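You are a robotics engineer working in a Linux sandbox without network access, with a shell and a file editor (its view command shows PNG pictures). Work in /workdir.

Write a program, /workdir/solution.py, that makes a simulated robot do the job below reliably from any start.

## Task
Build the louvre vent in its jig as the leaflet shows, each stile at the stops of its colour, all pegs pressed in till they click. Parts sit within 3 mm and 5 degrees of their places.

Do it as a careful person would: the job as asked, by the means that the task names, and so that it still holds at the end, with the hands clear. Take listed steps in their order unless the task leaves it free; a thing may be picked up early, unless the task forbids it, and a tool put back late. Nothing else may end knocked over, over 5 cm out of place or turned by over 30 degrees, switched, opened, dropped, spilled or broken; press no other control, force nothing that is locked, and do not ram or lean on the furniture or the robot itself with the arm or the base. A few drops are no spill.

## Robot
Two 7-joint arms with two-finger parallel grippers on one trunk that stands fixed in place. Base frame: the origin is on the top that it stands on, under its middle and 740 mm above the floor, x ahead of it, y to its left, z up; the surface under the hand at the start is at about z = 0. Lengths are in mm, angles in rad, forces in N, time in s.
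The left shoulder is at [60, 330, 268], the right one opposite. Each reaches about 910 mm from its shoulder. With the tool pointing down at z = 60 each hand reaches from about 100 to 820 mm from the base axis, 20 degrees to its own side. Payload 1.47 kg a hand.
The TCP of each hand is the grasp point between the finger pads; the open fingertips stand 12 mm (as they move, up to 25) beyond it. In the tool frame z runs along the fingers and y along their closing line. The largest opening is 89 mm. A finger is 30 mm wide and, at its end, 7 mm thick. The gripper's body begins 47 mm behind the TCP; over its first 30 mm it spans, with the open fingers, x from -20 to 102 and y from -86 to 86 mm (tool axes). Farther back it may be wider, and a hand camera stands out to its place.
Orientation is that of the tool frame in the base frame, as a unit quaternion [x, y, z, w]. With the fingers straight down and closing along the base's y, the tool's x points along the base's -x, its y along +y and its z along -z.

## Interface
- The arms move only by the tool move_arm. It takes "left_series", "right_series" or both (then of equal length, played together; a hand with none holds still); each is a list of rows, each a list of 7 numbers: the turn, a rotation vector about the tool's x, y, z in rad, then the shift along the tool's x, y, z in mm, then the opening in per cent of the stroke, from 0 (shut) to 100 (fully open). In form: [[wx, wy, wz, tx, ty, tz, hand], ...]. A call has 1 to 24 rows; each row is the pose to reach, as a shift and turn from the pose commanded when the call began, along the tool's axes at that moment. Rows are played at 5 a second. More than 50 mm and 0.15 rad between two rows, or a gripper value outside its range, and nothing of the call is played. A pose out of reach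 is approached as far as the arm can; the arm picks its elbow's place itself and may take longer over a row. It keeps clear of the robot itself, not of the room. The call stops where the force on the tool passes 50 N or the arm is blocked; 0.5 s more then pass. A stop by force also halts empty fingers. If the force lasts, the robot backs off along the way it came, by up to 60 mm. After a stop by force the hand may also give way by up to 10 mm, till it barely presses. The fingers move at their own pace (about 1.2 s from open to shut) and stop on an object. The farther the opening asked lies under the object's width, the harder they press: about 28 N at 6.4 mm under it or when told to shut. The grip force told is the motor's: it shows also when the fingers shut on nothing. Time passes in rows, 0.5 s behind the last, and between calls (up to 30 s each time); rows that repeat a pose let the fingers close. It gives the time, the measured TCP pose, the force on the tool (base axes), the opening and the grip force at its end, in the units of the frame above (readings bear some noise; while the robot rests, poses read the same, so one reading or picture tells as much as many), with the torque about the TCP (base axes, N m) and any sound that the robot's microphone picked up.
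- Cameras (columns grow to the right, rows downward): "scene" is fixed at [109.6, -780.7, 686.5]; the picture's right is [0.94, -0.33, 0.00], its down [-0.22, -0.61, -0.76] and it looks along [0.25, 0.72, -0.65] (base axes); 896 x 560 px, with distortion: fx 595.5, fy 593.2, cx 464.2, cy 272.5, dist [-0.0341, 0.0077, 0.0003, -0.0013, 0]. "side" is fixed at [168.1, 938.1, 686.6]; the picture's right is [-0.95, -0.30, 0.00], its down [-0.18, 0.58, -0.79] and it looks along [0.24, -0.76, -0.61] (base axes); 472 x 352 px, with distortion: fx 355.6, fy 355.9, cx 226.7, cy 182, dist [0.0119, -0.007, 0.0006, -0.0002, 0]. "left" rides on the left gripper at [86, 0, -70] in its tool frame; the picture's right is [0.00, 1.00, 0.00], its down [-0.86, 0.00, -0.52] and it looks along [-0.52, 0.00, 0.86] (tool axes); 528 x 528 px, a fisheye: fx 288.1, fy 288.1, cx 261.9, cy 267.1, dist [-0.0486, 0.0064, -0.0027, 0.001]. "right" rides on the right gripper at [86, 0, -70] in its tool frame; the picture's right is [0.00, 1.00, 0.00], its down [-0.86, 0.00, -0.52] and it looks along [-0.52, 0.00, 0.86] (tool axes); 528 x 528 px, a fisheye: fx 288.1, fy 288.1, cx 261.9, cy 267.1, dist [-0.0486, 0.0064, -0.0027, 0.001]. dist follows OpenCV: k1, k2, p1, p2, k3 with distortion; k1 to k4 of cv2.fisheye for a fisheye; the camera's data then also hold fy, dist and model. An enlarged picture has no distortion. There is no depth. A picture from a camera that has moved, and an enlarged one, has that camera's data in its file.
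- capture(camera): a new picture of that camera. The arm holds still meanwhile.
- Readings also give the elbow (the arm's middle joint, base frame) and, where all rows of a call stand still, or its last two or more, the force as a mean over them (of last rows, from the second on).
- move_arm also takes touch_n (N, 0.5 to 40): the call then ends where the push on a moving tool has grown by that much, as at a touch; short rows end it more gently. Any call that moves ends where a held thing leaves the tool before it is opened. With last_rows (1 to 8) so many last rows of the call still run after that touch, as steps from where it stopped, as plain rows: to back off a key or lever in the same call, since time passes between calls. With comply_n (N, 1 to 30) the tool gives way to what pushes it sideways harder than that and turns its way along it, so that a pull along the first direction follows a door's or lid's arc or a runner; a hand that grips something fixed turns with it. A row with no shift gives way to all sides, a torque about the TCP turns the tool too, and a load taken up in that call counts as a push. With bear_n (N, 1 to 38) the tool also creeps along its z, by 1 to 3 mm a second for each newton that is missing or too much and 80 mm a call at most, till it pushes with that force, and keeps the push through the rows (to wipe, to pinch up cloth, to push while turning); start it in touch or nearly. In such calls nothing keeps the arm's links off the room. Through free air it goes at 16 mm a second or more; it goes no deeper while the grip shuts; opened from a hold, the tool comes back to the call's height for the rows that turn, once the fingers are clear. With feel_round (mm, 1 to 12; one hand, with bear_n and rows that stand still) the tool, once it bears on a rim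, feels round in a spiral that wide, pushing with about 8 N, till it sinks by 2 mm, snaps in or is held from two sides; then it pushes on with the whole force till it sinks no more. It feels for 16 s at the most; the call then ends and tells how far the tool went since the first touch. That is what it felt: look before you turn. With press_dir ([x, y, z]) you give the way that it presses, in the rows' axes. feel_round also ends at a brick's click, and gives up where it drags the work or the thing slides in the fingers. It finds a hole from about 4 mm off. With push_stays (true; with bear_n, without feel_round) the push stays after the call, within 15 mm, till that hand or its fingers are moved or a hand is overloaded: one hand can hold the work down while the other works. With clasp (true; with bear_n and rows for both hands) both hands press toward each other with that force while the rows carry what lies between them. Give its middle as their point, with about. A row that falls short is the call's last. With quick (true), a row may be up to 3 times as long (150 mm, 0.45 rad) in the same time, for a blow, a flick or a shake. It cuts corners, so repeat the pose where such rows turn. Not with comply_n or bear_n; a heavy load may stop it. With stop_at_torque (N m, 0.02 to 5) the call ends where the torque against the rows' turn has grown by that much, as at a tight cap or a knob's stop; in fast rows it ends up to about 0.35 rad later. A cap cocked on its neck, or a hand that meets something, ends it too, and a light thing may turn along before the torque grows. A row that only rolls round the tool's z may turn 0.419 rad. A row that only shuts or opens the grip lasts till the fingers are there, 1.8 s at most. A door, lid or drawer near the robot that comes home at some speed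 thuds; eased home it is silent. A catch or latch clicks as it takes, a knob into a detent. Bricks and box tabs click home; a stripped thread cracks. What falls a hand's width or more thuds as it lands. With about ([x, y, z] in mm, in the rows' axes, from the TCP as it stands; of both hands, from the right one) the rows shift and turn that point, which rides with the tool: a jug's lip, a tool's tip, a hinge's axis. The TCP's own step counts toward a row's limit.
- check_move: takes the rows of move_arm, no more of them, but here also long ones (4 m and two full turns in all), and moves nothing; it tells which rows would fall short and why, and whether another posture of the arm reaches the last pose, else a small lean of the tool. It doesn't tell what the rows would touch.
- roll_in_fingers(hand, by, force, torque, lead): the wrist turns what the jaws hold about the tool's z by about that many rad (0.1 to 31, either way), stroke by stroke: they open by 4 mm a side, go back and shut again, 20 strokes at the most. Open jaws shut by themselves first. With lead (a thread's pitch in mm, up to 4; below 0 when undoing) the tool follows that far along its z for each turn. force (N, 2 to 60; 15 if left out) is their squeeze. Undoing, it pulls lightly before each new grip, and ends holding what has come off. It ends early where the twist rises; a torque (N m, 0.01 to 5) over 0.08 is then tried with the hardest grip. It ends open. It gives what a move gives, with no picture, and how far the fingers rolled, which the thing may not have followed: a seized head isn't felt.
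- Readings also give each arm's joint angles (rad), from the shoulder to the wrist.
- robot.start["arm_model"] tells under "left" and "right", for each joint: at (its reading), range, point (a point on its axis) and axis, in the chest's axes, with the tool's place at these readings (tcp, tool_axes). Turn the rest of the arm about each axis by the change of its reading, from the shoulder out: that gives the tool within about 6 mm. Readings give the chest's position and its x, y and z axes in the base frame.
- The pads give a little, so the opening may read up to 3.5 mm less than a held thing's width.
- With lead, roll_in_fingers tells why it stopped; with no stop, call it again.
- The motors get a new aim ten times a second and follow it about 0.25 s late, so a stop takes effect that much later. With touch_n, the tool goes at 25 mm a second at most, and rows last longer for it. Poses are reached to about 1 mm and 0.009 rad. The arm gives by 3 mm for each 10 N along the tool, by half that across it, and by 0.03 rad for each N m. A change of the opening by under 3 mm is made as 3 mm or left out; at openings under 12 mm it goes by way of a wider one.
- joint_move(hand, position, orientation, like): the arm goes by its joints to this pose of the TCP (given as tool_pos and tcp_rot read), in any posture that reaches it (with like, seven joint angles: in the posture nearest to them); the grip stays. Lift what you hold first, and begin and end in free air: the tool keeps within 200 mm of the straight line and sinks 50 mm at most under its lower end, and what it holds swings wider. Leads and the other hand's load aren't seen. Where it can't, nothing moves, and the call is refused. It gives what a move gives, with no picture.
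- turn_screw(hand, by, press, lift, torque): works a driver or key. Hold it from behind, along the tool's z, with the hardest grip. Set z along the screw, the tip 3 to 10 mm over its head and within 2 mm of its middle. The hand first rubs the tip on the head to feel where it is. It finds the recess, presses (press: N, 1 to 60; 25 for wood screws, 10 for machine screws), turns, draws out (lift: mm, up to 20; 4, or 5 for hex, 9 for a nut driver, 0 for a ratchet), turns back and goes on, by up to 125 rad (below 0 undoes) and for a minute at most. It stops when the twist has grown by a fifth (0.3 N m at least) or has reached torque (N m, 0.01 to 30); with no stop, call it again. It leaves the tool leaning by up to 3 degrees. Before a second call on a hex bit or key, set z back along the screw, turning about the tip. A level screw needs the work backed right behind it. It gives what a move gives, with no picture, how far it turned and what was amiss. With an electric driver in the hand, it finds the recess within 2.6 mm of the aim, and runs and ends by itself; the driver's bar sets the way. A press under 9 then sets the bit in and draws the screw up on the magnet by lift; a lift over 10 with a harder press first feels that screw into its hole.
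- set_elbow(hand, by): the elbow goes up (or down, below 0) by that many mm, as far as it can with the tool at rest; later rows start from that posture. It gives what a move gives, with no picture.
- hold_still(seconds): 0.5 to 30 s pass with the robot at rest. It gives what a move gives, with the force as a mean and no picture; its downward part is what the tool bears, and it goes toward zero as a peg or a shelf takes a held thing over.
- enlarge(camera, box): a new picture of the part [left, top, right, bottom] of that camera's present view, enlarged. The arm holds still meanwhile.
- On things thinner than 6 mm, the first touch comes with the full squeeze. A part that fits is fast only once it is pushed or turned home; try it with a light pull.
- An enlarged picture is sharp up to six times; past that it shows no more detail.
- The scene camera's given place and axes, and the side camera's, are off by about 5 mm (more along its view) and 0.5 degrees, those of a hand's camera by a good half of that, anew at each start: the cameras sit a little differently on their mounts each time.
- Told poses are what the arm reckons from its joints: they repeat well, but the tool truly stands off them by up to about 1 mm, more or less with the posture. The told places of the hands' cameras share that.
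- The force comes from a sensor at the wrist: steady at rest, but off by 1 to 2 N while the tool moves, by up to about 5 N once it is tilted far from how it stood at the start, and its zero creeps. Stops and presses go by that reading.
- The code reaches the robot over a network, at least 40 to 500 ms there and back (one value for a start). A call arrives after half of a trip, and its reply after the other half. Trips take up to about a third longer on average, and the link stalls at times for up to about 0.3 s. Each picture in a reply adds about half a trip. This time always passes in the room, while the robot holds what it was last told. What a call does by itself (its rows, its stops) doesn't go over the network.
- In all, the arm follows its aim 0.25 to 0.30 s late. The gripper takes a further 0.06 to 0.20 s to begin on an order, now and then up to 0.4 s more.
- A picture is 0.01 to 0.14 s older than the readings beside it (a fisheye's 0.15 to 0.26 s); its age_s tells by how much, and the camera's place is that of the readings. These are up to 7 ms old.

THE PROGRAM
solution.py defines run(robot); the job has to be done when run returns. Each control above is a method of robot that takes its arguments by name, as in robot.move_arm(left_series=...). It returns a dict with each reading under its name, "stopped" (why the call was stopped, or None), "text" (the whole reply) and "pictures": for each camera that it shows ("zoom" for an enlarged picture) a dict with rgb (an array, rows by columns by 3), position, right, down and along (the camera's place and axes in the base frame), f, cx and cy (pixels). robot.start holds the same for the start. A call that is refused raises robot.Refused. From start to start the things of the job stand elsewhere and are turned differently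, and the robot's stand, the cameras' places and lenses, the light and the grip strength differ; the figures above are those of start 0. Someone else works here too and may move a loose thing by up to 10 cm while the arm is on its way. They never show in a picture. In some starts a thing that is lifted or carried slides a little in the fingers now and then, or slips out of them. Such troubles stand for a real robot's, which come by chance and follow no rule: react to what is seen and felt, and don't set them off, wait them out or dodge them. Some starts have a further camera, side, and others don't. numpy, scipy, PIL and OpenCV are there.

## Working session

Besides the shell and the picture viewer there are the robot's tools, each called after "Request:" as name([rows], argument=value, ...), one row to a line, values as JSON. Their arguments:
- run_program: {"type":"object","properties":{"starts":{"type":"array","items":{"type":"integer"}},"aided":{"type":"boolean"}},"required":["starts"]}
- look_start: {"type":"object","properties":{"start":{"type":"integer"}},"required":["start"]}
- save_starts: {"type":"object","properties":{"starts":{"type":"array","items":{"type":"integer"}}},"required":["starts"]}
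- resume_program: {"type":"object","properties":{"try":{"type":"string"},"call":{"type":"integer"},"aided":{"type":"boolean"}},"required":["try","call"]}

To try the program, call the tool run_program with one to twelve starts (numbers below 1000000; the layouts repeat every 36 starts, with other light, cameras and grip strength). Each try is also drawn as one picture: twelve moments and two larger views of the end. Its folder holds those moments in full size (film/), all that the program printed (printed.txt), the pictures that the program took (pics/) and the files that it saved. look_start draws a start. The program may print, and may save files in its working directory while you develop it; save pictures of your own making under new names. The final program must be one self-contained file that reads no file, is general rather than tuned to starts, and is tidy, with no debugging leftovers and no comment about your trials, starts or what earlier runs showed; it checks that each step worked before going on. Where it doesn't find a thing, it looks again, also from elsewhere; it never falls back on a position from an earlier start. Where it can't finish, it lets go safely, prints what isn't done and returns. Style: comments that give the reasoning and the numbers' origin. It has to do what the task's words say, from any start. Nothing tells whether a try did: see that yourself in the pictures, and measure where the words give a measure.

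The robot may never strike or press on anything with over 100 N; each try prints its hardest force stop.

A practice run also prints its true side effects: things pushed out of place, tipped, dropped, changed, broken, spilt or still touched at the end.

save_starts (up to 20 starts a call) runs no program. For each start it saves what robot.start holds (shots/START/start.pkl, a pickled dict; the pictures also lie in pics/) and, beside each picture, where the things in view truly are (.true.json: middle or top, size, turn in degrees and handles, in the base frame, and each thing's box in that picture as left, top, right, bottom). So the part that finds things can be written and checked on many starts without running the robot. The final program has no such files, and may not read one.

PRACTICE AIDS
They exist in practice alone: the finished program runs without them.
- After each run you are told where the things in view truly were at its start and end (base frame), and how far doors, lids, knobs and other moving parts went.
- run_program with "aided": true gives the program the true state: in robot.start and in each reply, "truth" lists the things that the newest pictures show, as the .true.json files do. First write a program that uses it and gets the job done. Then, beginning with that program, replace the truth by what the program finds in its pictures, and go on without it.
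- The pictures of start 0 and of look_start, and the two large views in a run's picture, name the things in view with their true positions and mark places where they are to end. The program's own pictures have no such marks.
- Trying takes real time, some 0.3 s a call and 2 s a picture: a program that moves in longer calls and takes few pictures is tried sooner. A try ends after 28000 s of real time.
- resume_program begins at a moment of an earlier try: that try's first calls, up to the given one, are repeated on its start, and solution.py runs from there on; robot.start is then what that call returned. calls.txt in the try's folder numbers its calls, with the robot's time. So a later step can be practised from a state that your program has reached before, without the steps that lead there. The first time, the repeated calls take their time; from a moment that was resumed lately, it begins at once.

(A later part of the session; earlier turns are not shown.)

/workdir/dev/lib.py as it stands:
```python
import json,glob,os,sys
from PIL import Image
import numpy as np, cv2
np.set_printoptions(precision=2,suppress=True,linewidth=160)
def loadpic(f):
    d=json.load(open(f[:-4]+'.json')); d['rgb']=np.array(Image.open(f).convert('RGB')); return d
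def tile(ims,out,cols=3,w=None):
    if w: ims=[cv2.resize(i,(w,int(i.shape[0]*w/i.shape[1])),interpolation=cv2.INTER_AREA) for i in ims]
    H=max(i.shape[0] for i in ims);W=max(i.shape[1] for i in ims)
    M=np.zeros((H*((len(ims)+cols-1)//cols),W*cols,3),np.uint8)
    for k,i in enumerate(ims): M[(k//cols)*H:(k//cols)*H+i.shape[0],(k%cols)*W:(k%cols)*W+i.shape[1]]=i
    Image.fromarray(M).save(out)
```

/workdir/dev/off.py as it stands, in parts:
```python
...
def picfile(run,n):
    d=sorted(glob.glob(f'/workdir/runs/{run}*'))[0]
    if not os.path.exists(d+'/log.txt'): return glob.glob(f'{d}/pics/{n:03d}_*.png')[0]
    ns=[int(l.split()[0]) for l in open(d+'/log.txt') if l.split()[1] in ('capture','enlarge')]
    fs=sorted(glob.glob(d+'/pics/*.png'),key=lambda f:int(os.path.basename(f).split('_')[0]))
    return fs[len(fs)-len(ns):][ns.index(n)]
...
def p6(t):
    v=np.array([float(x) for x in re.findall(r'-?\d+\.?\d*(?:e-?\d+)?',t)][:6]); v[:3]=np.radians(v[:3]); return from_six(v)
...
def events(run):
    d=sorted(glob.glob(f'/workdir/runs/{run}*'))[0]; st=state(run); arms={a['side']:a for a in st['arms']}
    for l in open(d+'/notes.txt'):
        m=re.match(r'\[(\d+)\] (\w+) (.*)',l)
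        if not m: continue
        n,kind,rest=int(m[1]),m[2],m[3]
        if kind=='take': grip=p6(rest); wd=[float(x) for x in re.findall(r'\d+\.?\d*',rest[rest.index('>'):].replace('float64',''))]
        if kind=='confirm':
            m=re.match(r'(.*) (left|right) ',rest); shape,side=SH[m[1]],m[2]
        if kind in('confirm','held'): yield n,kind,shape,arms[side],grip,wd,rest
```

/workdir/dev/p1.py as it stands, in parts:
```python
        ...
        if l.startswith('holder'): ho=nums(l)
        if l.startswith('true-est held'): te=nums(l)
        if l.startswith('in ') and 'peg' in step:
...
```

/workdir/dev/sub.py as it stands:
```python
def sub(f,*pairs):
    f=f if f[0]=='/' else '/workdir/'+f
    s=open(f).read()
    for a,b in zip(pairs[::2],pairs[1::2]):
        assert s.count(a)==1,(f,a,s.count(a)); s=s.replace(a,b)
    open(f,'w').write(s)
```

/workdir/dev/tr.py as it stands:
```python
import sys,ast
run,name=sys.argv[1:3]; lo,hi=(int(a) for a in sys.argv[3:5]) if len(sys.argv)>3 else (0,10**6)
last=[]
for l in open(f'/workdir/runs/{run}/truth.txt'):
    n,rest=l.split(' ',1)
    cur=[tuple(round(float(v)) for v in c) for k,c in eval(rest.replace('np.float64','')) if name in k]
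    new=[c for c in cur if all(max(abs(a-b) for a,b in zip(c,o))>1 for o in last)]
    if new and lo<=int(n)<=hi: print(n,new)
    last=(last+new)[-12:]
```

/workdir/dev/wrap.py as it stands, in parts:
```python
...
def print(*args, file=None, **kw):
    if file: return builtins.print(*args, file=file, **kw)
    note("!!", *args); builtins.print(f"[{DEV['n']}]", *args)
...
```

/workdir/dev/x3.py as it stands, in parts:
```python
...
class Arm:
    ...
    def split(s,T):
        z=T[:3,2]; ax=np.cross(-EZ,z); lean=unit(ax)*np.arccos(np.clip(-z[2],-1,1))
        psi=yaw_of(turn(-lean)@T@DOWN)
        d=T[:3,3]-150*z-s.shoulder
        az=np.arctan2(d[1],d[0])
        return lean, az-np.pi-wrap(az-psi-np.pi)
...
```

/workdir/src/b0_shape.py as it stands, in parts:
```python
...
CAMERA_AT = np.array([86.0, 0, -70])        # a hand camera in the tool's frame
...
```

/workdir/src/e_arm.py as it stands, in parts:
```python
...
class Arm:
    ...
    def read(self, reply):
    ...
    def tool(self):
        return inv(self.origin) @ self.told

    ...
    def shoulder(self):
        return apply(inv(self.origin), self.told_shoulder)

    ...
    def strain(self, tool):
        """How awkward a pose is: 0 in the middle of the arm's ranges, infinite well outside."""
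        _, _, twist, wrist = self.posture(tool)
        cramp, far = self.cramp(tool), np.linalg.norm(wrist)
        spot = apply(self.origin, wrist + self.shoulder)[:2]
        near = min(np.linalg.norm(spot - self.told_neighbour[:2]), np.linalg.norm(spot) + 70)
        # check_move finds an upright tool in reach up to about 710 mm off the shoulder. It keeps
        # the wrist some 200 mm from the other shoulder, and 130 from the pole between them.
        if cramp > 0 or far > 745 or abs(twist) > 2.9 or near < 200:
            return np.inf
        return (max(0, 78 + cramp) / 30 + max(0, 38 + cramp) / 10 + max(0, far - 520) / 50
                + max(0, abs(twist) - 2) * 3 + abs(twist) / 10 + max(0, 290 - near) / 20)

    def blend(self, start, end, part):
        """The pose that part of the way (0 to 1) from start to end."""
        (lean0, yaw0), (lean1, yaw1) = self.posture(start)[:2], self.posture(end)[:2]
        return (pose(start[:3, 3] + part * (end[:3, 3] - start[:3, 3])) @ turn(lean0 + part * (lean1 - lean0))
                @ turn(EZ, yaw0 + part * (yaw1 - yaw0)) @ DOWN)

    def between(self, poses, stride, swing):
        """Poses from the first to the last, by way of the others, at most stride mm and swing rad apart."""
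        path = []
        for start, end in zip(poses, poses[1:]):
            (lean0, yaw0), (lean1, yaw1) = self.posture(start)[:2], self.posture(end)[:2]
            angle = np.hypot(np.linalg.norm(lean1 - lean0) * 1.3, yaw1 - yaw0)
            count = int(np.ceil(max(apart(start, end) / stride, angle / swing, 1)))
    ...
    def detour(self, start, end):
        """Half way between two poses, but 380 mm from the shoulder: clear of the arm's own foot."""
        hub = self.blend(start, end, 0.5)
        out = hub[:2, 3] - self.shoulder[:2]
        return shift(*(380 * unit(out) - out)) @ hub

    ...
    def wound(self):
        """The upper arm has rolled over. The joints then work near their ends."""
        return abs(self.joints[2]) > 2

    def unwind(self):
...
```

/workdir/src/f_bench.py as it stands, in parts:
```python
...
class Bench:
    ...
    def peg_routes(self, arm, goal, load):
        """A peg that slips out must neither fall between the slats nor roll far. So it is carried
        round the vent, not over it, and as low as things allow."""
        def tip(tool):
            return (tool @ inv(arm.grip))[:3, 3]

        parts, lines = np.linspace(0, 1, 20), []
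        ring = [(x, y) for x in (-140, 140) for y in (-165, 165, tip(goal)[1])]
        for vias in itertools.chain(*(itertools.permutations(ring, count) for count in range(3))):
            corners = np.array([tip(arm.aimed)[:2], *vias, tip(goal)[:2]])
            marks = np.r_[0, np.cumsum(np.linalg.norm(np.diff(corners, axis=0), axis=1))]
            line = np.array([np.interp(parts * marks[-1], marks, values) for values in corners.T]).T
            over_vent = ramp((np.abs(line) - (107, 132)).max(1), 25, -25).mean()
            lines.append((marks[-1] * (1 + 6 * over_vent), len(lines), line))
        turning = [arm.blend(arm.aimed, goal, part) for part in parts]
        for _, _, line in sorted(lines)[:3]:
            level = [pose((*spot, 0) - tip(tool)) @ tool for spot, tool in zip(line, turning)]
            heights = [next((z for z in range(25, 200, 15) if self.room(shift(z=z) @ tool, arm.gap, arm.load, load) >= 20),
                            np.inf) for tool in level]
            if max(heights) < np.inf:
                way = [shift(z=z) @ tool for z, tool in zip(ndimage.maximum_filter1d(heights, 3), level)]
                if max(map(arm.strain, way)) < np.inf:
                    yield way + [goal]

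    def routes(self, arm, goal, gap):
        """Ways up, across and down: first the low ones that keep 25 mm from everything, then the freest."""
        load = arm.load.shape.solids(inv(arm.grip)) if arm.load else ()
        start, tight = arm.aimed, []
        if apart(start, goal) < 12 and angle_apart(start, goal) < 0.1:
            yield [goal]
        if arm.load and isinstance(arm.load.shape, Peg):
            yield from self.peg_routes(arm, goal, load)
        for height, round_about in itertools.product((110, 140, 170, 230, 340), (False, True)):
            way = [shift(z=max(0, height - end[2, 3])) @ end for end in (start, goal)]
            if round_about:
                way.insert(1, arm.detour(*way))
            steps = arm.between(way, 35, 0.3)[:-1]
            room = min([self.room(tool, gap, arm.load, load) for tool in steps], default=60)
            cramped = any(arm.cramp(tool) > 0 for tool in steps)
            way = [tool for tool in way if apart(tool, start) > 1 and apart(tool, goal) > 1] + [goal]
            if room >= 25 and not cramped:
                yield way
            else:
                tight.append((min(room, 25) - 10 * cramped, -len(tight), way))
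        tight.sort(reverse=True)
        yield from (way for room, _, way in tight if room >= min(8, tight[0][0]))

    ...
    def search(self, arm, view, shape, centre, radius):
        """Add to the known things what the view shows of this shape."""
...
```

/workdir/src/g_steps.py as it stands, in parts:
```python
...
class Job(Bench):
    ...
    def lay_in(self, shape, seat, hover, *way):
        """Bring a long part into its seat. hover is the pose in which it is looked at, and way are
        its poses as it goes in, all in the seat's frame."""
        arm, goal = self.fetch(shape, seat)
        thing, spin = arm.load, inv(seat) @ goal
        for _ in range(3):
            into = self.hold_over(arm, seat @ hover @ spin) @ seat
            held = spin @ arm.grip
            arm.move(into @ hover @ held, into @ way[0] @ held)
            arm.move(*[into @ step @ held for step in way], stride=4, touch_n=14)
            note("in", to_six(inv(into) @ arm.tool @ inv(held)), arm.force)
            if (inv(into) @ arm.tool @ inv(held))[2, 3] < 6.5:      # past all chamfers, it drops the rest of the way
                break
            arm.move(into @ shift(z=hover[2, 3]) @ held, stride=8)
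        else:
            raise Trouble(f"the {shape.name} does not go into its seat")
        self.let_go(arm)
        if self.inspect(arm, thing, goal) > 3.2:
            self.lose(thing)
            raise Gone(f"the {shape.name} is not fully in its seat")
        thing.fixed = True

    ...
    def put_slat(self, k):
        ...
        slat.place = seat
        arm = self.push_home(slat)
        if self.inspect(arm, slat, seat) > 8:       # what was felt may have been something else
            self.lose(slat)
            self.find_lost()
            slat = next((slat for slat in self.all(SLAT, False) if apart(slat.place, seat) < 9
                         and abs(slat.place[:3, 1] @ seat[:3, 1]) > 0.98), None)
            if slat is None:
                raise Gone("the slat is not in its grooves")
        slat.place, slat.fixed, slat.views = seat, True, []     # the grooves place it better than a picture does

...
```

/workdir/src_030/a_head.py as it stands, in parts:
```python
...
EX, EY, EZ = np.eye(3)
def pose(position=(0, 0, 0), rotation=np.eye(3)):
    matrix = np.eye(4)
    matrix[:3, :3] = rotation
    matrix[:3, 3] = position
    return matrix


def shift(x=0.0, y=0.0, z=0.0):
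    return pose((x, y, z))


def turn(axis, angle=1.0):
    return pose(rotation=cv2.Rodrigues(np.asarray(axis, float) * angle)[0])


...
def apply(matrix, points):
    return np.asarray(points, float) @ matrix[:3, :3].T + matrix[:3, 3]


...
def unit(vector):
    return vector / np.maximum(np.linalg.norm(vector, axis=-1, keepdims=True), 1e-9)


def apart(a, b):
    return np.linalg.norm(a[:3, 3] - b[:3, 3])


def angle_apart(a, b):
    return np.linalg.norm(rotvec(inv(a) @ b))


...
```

View /tmp/a.png

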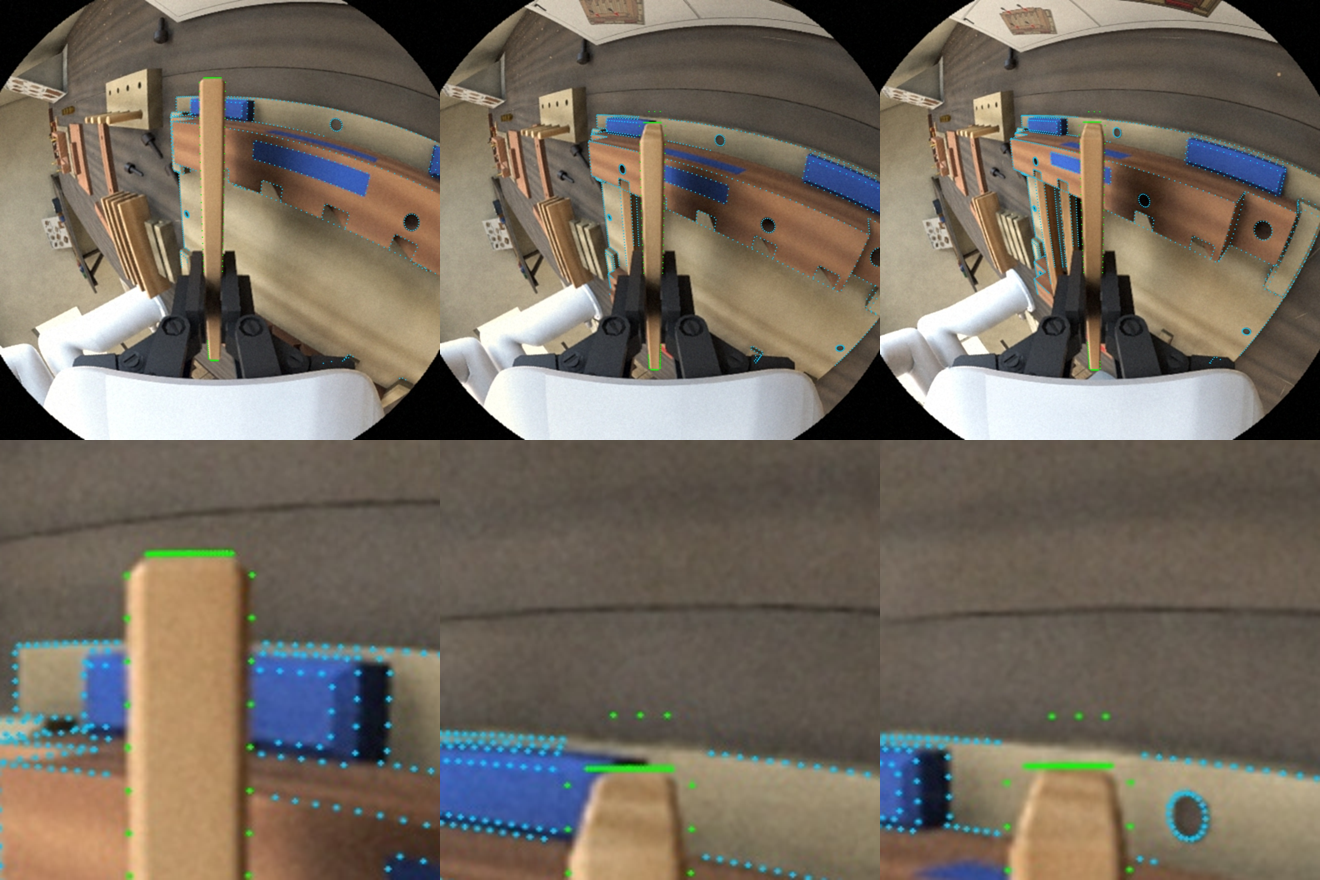

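```bash
cd /workdir && cat > dev/s1.py <<'E'
from off import *
rows=[]
for d in sorted(glob.glob('/workdir/runs/03[03]_start*')):
    L=open(d+'/notes.txt').read().splitlines(); log={}
    for l in open(d+'/log.txt'):
        m=re.match(r"(\d+) move_arm (left|right) .*?s [\d.]+ \[(.*?)\] \[(.*?)\] ([\d.]+) ",l)
        if m: log[int(m[1])]=(np.array(m[4].split(),float),float(m[5]))
    for i,l in enumerate(L):
        m=re.match(r'\[(\d+)\] in (<.*>) \[.*\] (True|False)',l)
        if not m: continue
        n=int(m[1]); p=p6(m[2]); k=max(j for j in log if j<n); dF=log[n][0]-log[k][0]
        nxt=[x for x in L[i+1:i+12] if re.search(r'\] (touch|in |!!|=====)',x)][:3]
        t=[x for x in nxt[:1] if '] touch' in x]; tz=p6(t[0][t[0].index('<'):])[2,3] if t else np.nan
        bad=any('not fully' in x or 'not in its' in x for x in nxt)
        take=[x for x in L[:i] if '] take' in x][-1]; g=p6(take[take.index('<'):])
        held=[x for x in L[:i] if '] held' in x][-1]; h=p6(held[held.index('<'):])
        rows.append((np.linalg.norm(p[:3,3]-(0.3,2.3,46.5)),np.linalg.norm(dF),d[-11:],n,p[:3,3].round(1),dF.round(1),m[3],tz,bad,log[n][1],abs(apply(g,CAMERA_AT)[0]),h[0,3],held.split()[2]))
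print(len(rows))
for r in sorted(rows,key=lambda r:-r[0])[:52]:
    if r[0]<10: print(f"{r[0]:.1f} dF {r[1]:.1f}",*r[2:7],f"touch {r[7]:.0f}",'BAD' if r[8] else '',f"gap {r[9]:.0f} cam {r[10]:.0f} slide {r[11]:.1f} {r[12]}")
print([ (round(r[0],1),round(r[1],1),r[2],r[3],round(r[7])) for r in rows if r[8] and r[0]<1.2])
E
python3 dev/s1.py | cut -c1-150 | head -44
```

```text
144
4.7 dF 10.1 030_start41 821 [ 2.1  4.1 50.4] [ 0.  -1.  10.1] False touch nan  gap 44 cam 86 slide -0.5 0.85
3.8 dF 8.9 030_start41 827 [ 1.8  3.8 49.6] [-0.7 -1.1  8.8] False touch nan  gap 44 cam 86 slide 0.2 0.87
2.6 dF 4.6 030_start41 600 [ 0.8  4.8 46.8] [1.5 0.8 4.3] True touch -22 BAD gap 44 cam 86 slide -0.4 0.80
2.6 dF 5.1 033_start40 325 [ 1.7  3.3 48.4] [ 1.2 -1.4  4.8] True touch -3 BAD gap 8 cam 74 slide -4.9 0.56
2.5 dF 5.7 033_start38 254 [ 1.   3.8 48.4] [ 1.  -1.9  5.3] False touch nan  gap 8 cam 94 slide 5.2 0.74
2.4 dF 4.0 030_start41 705 [ 1.2  4.5 46.7] [0.7 1.9 3.5] False touch nan BAD gap 44 cam 86 slide 0.0 0.79
2.3 dF 7.0 030_start41 833 [ 1.4  3.7 48. ] [0.3 2.1 6.7] False touch nan  gap 44 cam 86 slide -0.1 0.79
2.3 dF 4.6 033_start42 376 [ 1.5  3.7 47.9] [ 0.8 -0.4  4.5] True touch 5 BAD gap 8 cam 95 slide 8.4 0.61
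2.2 dF 5.5 033_start38 350 [ 0.5  3.6 48.3] [ 1.8 -1.1  5.1] True touch -25 BAD gap 8 cam 94 slide 5.5 0.80
2.2 dF 3.1 033_start38 547 [ 0.2  3.5 48.3] [-0.9  0.   3. ] True touch 2  gap 8 cam 114 slide -5.8 0.62
2.0 dF 3.0 030_start41 711 [ 1.   4.2 46.3] [0.5 0.5 2.9] True touch -31 BAD gap 44 cam 86 slide -0.2 0.78
1.7 dF 6.5 033_start38 484 [-0.8  2.7 47.8] [-3.7 -1.   5.2] True touch 1  gap 8 cam 94 slide -4.4 0.69
1.6 dF 3.4 030_start39 289 [ 0.4  3.5 47.5] [ 1.1 -1.4  2.9] True touch 2 BAD gap 8 cam 94 slide -5.9 0.81
1.5 dF 2.5 033_start40 273 [ 1.3  2.7 47.5] [ 1.  -2.1  1. ] True touch -0  gap 8 cam 74 slide 0.0 0.62
1.4 dF 0.5 030_start44 181 [ 1.6  2.4 47.1] [-0.5  0.1  0.1] True touch 0  gap 8 cam 74 slide -0.1 0.85
1.2 dF 0.9 030_start45 227 [ 1.3  2.4 45.8] [-0.6 -0.2  0.6] True touch -1  gap 8 cam 74 slide 0.0 0.87
1.1 dF 1.0 030_start44 212 [ 1.3  1.9 46.1] [-0.9  0.4  0. ] True touch -1  gap 8 cam 94 slide 1.2 0.82
1.0 dF 0.1 033_start41 390 [ 1.   2.6 47.2] [0.1 0.  0. ] True touch -1  gap 8 cam 114 slide -0.6 0.74
1.0 dF 0.8 030_start47 246 [ 1.3  2.2 46.6] [-0.8 -0.2  0. ] True touch -1 BAD gap 44 cam 86 slide -2.5 0.83
1.0 dF 0.8 033_start39 212 [ 1.2  2.5 46.1] [-0.8  0.1  0.1] True touch 1  gap 8 cam 74 slide 0.1 0.88
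1.0 dF 2.1 030_start42 254 [ 0.4  2.9 47.3] [ 0.9 -1.4  1.2] True touch -0  gap 8 cam 114 slide 0.9 0.75
1.0 dF 0.4 033_start49 241 [ 0.6  2.9 47.2] [-0.2  0.   0.4] True touch 1  gap 8 cam 74 slide -0.1 0.82
0.9 dF 0.7 033_start37 208 [ 0.7  1.6 47. ] [-0.3  0.   0.6] True touch 1  gap 8 cam 74 slide -0.4 0.68
0.9 dF 0.1 030_start41 511 [-0.3  2.5 45.8] [-0.1  0.  -0.1] True touch -1  gap 8 cam 114 slide 1.1 0.77
0.9 dF 0.6 030_start44 375 [ 0.6  3.1 46.1] [0.2 0.  0.6] True touch -1  gap 44 cam 86 slide 1.0 0.84
0.9 dF 2.2 033_start48 458 [ 0.8  1.8 47.1] [ 0.8 -1.2  1.6] True touch 0  gap 8 cam 74 slide -0.4 0.60
0.9 dF 0.3 033_start41 341 [ 0.1  3.2 46.4] [-0.2 -0.2  0.1] True touch -1  gap 8 cam 114 slide -0.3 0.71
0.9 dF 0.3 033_start40 373 [ 1.2  2.1 46.5] [0.2 0.1 0.2] True touch -1  gap 8 cam 74 slide -1.1 0.85
0.9 dF 0.5 033_start49 292 [ 1.1  1.9 46.3] [-0.5 -0.2  0.1] True touch 0  gap 8 cam 74 slide -0.2 0.80
0.9 dF 0.4 033_start36 330 [ 1.1  2.5 46.1] [ 0.1  0.  -0.4] True touch 0  gap 8 cam 114 slide 2.5 0.81
0.9 dF 0.3 033_start36 382 [-0.6  2.2 46.6] [ 0.  -0.2 -0.2] True touch 0  gap 8 cam 114 slide 2.2 0.75
0.9 dF 0.8 030_start37 179 [ 1.1  2.  46.2] [-0.6 -0.4  0.3] True touch 0  gap 8 cam 74 slide -0.3 0.77
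0.9 dF 0.2 033_start40 415 [-0.1  1.9 45.8] [ 0.  -0.1  0.2] True touch -1  gap 8 cam 74 slide 1.5 0.80
0.9 dF 0.9 033_start37 242 [ 0.4  3.1 46.1] [-0.7  0.   0.5] True touch -1  gap 8 cam 74 slide -0.1 0.79
0.9 dF 0.2 030_start39 376 [ 0.8  2.1 45.8] [ 0.  -0.2 -0.1] True touch -25 BAD gap 8 cam 114 slide 1.9 0.86
0.9 dF 0.2 030_start45 363 [-0.4  1.8 46.3] [0.1 0.1 0.2] True touch -1  gap 8 cam 74 slide 1.4 0.86
0.9 dF 0.2 033_start49 344 [-0.3  1.9 46. ] [ 0.1  0.2 -0.1] True touch 0  gap 8 cam 74 slide -0.2 0.88
0.9 dF 0.5 030_start39 181 [ 0.8  2.9 46.9] [-0.2 -0.2 -0.4] True touch 1  gap 8 cam 74 slide -0.4 0.88
0.9 dF 1.7 030_start38 778 [ 0.8  1.6 46.4] [-1.6 -0.2 -0.4] True touch 1  gap 8 cam 74 slide 1.0 0.78
0.9 dF 0.1 030_start46 369 [ 0.6  2.7 45.8] [ 0.1 -0.1  0. ] True touch -1  gap 8 cam 74 slide -1.7 0.93
0.9 dF 0.3 030_start37 253 [ 0.4  2.6 45.7] [ 0.1  0.2 -0.2] True touch -1  gap 8 cam 74 slide 0.1 0.81
0.9 dF 0.2 033_start39 289 [ 0.2  2.  45.7] [-0.1 -0.1 -0.2] True touch 1  gap 44 cam 86 slide -0.8 0.86
0.8 dF 0.5 030_start43 181 [ 0.8  2.  47.1] [0.  0.2 0.5] True touch 1  gap 8 cam 74 slide -0.6 0.82
```

```bash
cd /workdir && cat > dev/s2.py <<'E'
from off import *
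rows=[]
for d in sorted(glob.glob('/workdir/runs/03[03]_start*')):
    L=open(d+'/notes.txt').read().splitlines()
    for i,l in enumerate(L):
        m=re.match(r'\[(\d+)\] held (\S+) (<.*>)',l)
        if not m: continue
        step=[x for x in L[:i] if '=====' in x][-1]
        if 'slat' not in step: continue
        take=[x for x in L[:i] if '] take' in x][-1]; g=p6(take[take.index('<'):])
        if '(44.0)' in take: continue
        t=[x for x in L[i+1:i+3] if 'true-est held' in x]
        e=np.array(t[0].split('[')[-1].strip(' ]').split(),float) if t else np.full(3,np.nan)
        rows.append((d[-11:],int(m[1]),float(m[2]),p6(m[3])[0,3],e[0],round(abs(apply(g,CAMERA_AT)[0]))))
for r in rows:
    if abs(r[3])>2.8 or abs(r[4])>2.5 or r[2]<0.6: print(r[0],r[1],r[2],f"slide {r[3]:.1f} err {r[4]:.1f} cam",r[5])
for c in sorted({r[5] for r in rows}): e=[r[4] for r in rows if r[5]==c]; print(c,len(e),np.nanstd(e).round(1),np.nanmean(e).round(1))
E
python3 dev/s2.py 2>/dev/null
```

```text
030_start38 533 0.88 slide -7.8 err -7.1 cam 55
030_start38 541 0.88 slide -1.2 err -8.5 cam 55
030_start38 549 0.87 slide -0.2 err -8.7 cam 55
030_start38 854 0.65 slide -5.4 err -4.9 cam 34
030_start39 287 0.81 slide -5.9 err -4.9 cam 94
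030_start39 374 0.86 slide 1.9 err -3.0 cam 114
030_start41 555 0.72 slide -3.4 err -3.9 cam 114
030_start42 298 0.85 slide -2.6 err -2.7 cam 114
030_start44 302 0.84 slide -3.0 err -4.2 cam 114
030_start44 409 0.88 slide -3.8 err -4.6 cam 114
033_start36 223 0.8 slide 1.9 err -2.8 cam 94
033_start38 252 0.74 slide 5.2 err -4.7 cam 94
033_start38 262 0.48 slide 0.9 err -5.2 cam 94
033_start38 348 0.8 slide 5.5 err -4.1 cam 94
033_start38 482 0.69 slide -4.4 err 4.9 cam 94
033_start38 545 0.62 slide -5.8 err -6.2 cam 114
033_start38 970 0.69 slide 4.5 err -3.6 cam 94
033_start38 1029 0.66 slide 3.0 err -3.3 cam 94
033_start40 323 0.56 slide -4.9 err -5.5 cam 74
033_start42 187 0.59 slide -0.4 err 0.4 cam 74
033_start42 374 0.61 slide 8.4 err 9.1 cam 95
34 1 0.0 -4.9
54 1 0.0 0.7
55 3 0.7 -8.1
74 65 1.1 -0.1
94 14 2.7 -1.9
95 3 4.6 2.6
114 31 1.9 -0.8
```

```bash
cd /workdir/runs && for a in "39 232 246" "44 205 222" "48 310 326" "39 415 428" "43 420 432" "36 440 454" "37 128 140"; do set -- $a; echo "-- $1"; awk -F'[][]' -v a=$2 -v b=$3 '$2>=a && $2<=b' 033_start$1/notes.txt | sed 's/np.float64//g' | cut -c1-120 | grep -v "cand\|close\|fallen\|sight"; done; for a in "39 425" "43 429" "36 451" "37 137"; do set -- $a; awk -v a=$2 '$1==a' 033_start$1/log.txt | cut -c1-200; done
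```

```text
-- 39
[233] confirm slat left 0.79 <[-0.9 -0.  -0.1] [ 0.5  1.1 -0.4]>
[233]       true-est take [ 0.6  3.6 -0.3]
[235] confirm slat left 0.68 <[ 1.   0.  -0.1] [ 1.  -0.4 -5.2]>
[235]       true-est take [1.6 3.6 4.9]
[243] depth -7.22 False [0.3 3.3 7.5]
[244] !! slat 3: the slat is not in the fingers as it was
-- 44
[206] take <[-180.    0.    0.] [ 8.   0.  26.8]> ((8.0), (16.5), (0.6666666666666666), 0)
[211] confirm slat left 0.82 <[ 0.   0.  -0.1] [-0.3  0.6  0. ]>
[211]       true-est take [-1.1  3.1 -1.1]
[213] confirm slat left 0.63 <[ 0.9 -0.   0.1] [-1.2  0.  -4.7]>
[213]       true-est take [-0.   3.7  3.5]
[220] depth -6.18 False [-2.2  0.6  6.5]
[221] !! slat 2: the slat is not in the fingers as it was
-- 48
[311] take <[  0. 180.   0.] [12.   0.  26.8]> ((8.0), (16.5), (0.0), 0)
[315] confirm slat left 0.83 <[-0.4 -0.  -0. ] [ 0.1 -0.2  0.9]>
[315]       true-est take [ 0.3 -2.3  0.4]
[317] confirm slat left 0.67 <[-0.9 -0.  -0. ] [-0.8  0.  -5.6]>
[317]       true-est take [-0.5 -2.7  5.9]
[324] depth -7.89 False [-1.7  0.3  5.2]
[325] !! slat 2: the slat is not in the fingers as it was
-- 39
[419]       true-est inspect [-0.6  0.9  0.6]
[419] inspect rail 0.76 <[-0.1 -0.2 -0.1] [-0.6 -0.5 -0.6]> 1.28
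[419] ===== 12 rail 638s
[421] take <[-180.    0.    0.] [ 0.  -0.  51.7]> ((30.0), (44.0), (0.0), 0)
[425] confirm rail right 0.87 <[ 0.  -0.5 -0.2] [0.7 0.5 0.6]>
[425]       true-est take [-0.9  0.4 -0.6]
[427] !! rail: the rail did not come between the fingers
-- 43
[422]       true-est inspect [ 0.4 -1.1  1.4]
[422] inspect rail 0.90 <[0.3 0.1 0.1] [ 0.8 -0.7 -1.3]> 1.97
[422] ===== 12 rail 617s
[424] take <[  0.  165.7   0. ] [-6.1  0.  54.6]> ((30.0), (44.0), (2.0), 0)
[429] confirm rail right 0.93 <[ 0.  -0.1 -0.2] [0.  0.3 0.1]>
[429]       true-est take [ 1.3 -0.5  0.9]
[431] !! rail: the rail did not come between the fingers
-- 36
[440] in <[ 0.1 -0.   0. ] [0.4 0.  0.3]> [-4.  -3.   6.4]
[445]       true-est inspect [-0.9  1.2  0.5]
[445] inspect rail 0.84 <[ 0.1  0.3 -0. ] [ 0.6  0.1 -1. ]> 1.71
[445] ===== 12 rail 759s
[447] take <[  0. 180.   0.] [-0.   0.  51.7]> ((30.0), (44.0), (0.0), 0)
[451] confirm rail right 0.86 <[-0.   0.2 -0.1] [ 0.6 -0.4 -0.4]>
[451]       true-est take [-0.7  1.3 -0. ]
[453] !! rail: the rail did not come between the fingers
-- 37
[131]       true-est inspect [-0.5 -0.4 -0.7]
[131] inspect red stile 0.75 <[-0.1  0.1 -0.1] [ 0.2  0.2 -0.2]> 0.62
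[131] ===== 5 blue stile 189s
[133] take <[-180.    0.    0.] [ 0.  -0.  42.5]> ((32.0), (46.0), (0.0), 0)
[137] confirm blue stile left 0.84 <[-0.   0.1 -0. ] [-1.8  0.1 -0.7]>
[137]       true-est take [-0.3 -0.6 -0.1]
[139] !! blue stile: the blue stile did not come between the fingers
425 capture None {'camera': 'right'} 0.7s
429 capture None {'camera': 'right'} 0.8s
451 capture None {'camera': 'right'} 0.9s
137 capture None {'camera': 'left'} 1.6s
```

```bash
cd /workdir/runs && for a in "39 426" "43 430" "36 452" "37 138"; do set -- $a; awk -v a=$2 '$1==a' 033_start$1/log.txt | cut -c1-210;  python3 ../dev/tr.py 033_start$1 a $(($2-4)) $(($2+1)) | cut -c1-150; done; python3 ../dev/tr.py 033_start37 blue 130 142; grep -c "did not come between" 030_start*/notes.txt | tr '\n' ' '
```

```text
426 move_arm right {'right_series': 4, 'touch_n': 6} 2.2s 548.0 [ 396.5 -430.2   63.3] [-1.3  0.1  2.7] 44.4 [-0.15 -0.07 -0.14  2.68 -0.03  0.52 -0.61] stopped in row 3 (right hand): the force on the tool chan
426 [(475, -438, 20)]
427 [(406, 16, 32)]
430 move_arm right {'right_series': 4, 'touch_n': 6} 2.0s 630.2 [ 291.8 -418.7   66.2] [-0.2 -0.3  0.6] 44.0 [-0.28 -0.25 -0.09  2.8  -0.02  0.84  0.02] stopped in row 3 (right hand): the force on the tool chan
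430 [(352, -450, 20)]
431 [(206, 409, 6)]
452 move_arm right {'right_series': 4, 'touch_n': 6} 2.9s 680.7 [ 366.4 -414.1   63.4] [-0.2 -0.3  0.5] 43.5 [-0.08 -0.18 -0.19  2.79 -0.1   0.53  0.04] stopped in row 3 (right hand): the force on the tool chan
452 [(429, -439, 20)]
453 [(364, -57, 33)]
138 move_arm left {'left_series': 4, 'touch_n': 6} 3.6s 194.0 [ 347.6 -257.6   62.4] [-0.4 -0.2  0.4] 46.1 [ 0.91  0.83  0.29  1.34 -0.25  1.    1.22] stopped in row 3 (left hand): the force on the tool changed
138 [(300, -281, 20)]
138 [(300, -281, 20)]
030_start36/notes.txt:0 030_start37/notes.txt:1 030_start38/notes.txt:2 030_start39/notes.txt:1 030_start40/notes.txt:8 030_start41/notes.txt:2 030_start42/notes.txt:2 030_start43/notes.txt:0 030_start44/notes.txt:0 030_start45/notes.txt:1 030_start46/notes.txt:0 030_start47/notes.txt:0 
```

```bash
cd /workdir && cp -r src src_033 && grep -n "def distances" -A14 src/b0_shape.py src/a_head.py | cut -d- -f3- | head -20; python3 - <<'E'
import sys; sys.path.insert(0,'dev')
from sub import sub
sub('src/e_arm.py',
'''        return (max(0, 78 + cramp) / 30 + max(0, 38 + cramp) / 10 + max(0, far - 520) / 50
                + max(0, abs(twist) - 2) * 3 + abs(twist) / 10 + max(0, 290 - near) / 20)
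''','''        return (max(0, 78 + cramp) / 30 + max(0, 38 + cramp) / 10 + max(0, far - 520) / 50
                + max(0, abs(twist) - 2) * 3 + abs(twist) / 10 + max(0, 290 - near) / 20
                + max(0, tool[:3, 2] @ self.outward(tool) - 0.15) * 3)

    def outward(self, tool):
        return unit((tool[:3, 3] - self.shoulder) * (1, 1, 0))

    def drawn_in(self, tool):
        """The pose with the fingers no longer leaning away from the shoulder. Leaning that way they
        line up with the forearm, and a tool that is led round that line ends with its wrist flipped."""
        outward = self.outward(tool)
        angle = max(0, np.arctan2(tool[:3, 2] @ outward, -tool[2, 2]))
        drawn = pose(tool[:3, 3]) @ turn(np.cross(EZ, outward), angle) @ pose(rotation=tool[:3, :3])
        return drawn if self.strain(drawn) < np.inf else tool
''',
'''        """The upper arm has rolled over. The joints then work near their ends."""
        return abs(self.joints[2]) > 2
''','''        """The upper arm has rolled over, or the wrist has flipped. The joints then work near their ends."""
        return abs(self.joints[2]) > 2 or abs(self.joints[4]) > 1.6 or self.joints[5] < 0
''')
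sub('src/f_bench.py',
'''        turning = [arm.blend(arm.aimed, goal, part) for part in parts]
''','''        turning = [arm.blend(arm.drawn_in(arm.aimed), arm.drawn_in(goal), part) for part in parts]
''',
'''        start, tight = arm.aimed, []
        if apart(start, goal) < 12 and angle_apart(start, goal) < 0.1:
''','''        start, tight = arm.aimed, []
        short = apart(start, goal) < 150 and angle_apart(start, goal) < 0.3
        if apart(start, goal) < 12 and angle_apart(start, goal) < 0.1:
''',
'''            way = [shift(z=max(0, height - end[2, 3])) @ end for end in (start, goal)]
            if round_about:
                way.insert(1, arm.detour(*way))
            steps = arm.between(way, 35, 0.3)[:-1]
''','''            up, down = (shift(z=max(0, height - end[2, 3])) @ end for end in (start, goal))
            across = (up, down) if short else (arm.drawn_in(up), arm.drawn_in(down))
            way = [up, across[0], *[arm.detour(*across)] * round_about, across[1], down]
            way = [tool for tool, after in zip(way, [*way[1:], goal]) if not np.allclose(tool, after, atol=0.02)] + [goal]
            steps = [tool for tool in arm.between([up, *way], 35, 0.3) if apart(tool, start) > 20 < apart(tool, goal)]
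''')
E
sed -n '/def routes/,/def use/p' src/f_bench.py
```

```text
src/b0_shape.py:18:def distances(points, boxes):
    """How far each point is from the nearest of the boxes; below 0 inside one."""
    nearest = np.full(len(points), np.inf)
    for middle, half in boxes:
        out = np.abs(apply(inv(middle), points)) - half
        nearest = np.minimum(nearest, np.linalg.norm(np.maximum(out, 0), axis=1) + np.minimum(out.max(1), 0))
    return nearest


class Shape:
    """A rigid thing: points along its edges, patches of known colour and the boxes it fills."""

    axis = EX       # its long direction

    def __init__(self, name, symmetric=False):
    def routes(self, arm, goal, gap):
        """Ways up, across and down: first the low ones that keep 25 mm from everything, then the freest."""
        load = arm.load.shape.solids(inv(arm.grip)) if arm.load else ()
        start, tight = arm.aimed, []
        short = apart(start, goal) < 150 and angle_apart(start, goal) < 0.3
        if apart(start, goal) < 12 and angle_apart(start, goal) < 0.1:
            yield [goal]
        if arm.load and isinstance(arm.load.shape, Peg):
            yield from self.peg_routes(arm, goal, load)
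        for height, round_about in itertools.product((110, 140, 170, 230, 340), (False, True)):
            up, down = (shift(z=max(0, height - end[2, 3])) @ end for end in (start, goal))
            across = (up, down) if short else (arm.drawn_in(up), arm.drawn_in(down))
            way = [up, across[0], *[arm.detour(*across)] * round_about, across[1], down]
            way = [tool for tool, after in zip(way, [*way[1:], goal]) if not np.allclose(tool, after, atol=0.02)] + [goal]
            steps = [tool for tool in arm.between([up, *way], 35, 0.3) if apart(tool, start) > 20 < apart(tool, goal)]
            room = min([self.room(tool, gap, arm.load, load) for tool in steps], default=60)
            cramped = any(arm.cramp(tool) > 0 for tool in steps)
            way = [tool for tool in way if apart(tool, start) > 1 and apart(tool, goal) > 1] + [goal]
            if room >= 25 and not cramped:
                yield way
            else:
                tight.append((min(room, 25) - 10 * cramped, -len(tight), way))
        tight.sort(reverse=True)
        yield from (way for room, _, way in tight if room >= min(8, tight[0][0]))

    def travel(self, arm, goal, opening=None):
        self.use(arm)
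        for _ in range(3):
            routes = self.routes(arm, goal, max(arm.gap, opening or 0))
            first = next(routes)
            way = next(filter(arm.can_follow, itertools.chain([first], routes)), first)
            arm.sweep(*way, goal, opening=opening)      # the last pose twice, to come to rest
            arm.raise_elbow()
            if apart(arm.tool, goal) < 2.5 and angle_apart(arm.tool, goal) < 0.03:
                return
        raise Trouble(f"the {arm.side} hand fell short of its aim")

    def park(self, arm):
        """Out to the arm's own side, 330 mm up: higher than the leaflets, clear of the other arm."""
        bearing = 1.0 if arm.side == "left" else -1.0
        goal = inv(arm.origin) @ flat(*arm.told_shoulder[:2], 330, bearing) @ shift(330) @ HALF_TURN @ DOWN
        for _ in range(3):
            if apart(arm.tool, goal) > 20:
                routes = self.routes(arm, goal, arm.gap)
                first = next(routes)
                arm.sweep(*next(filter(arm.can_follow, itertools.chain([first], routes)), first))
                arm.raise_elbow()

    def use(self, arm):
```

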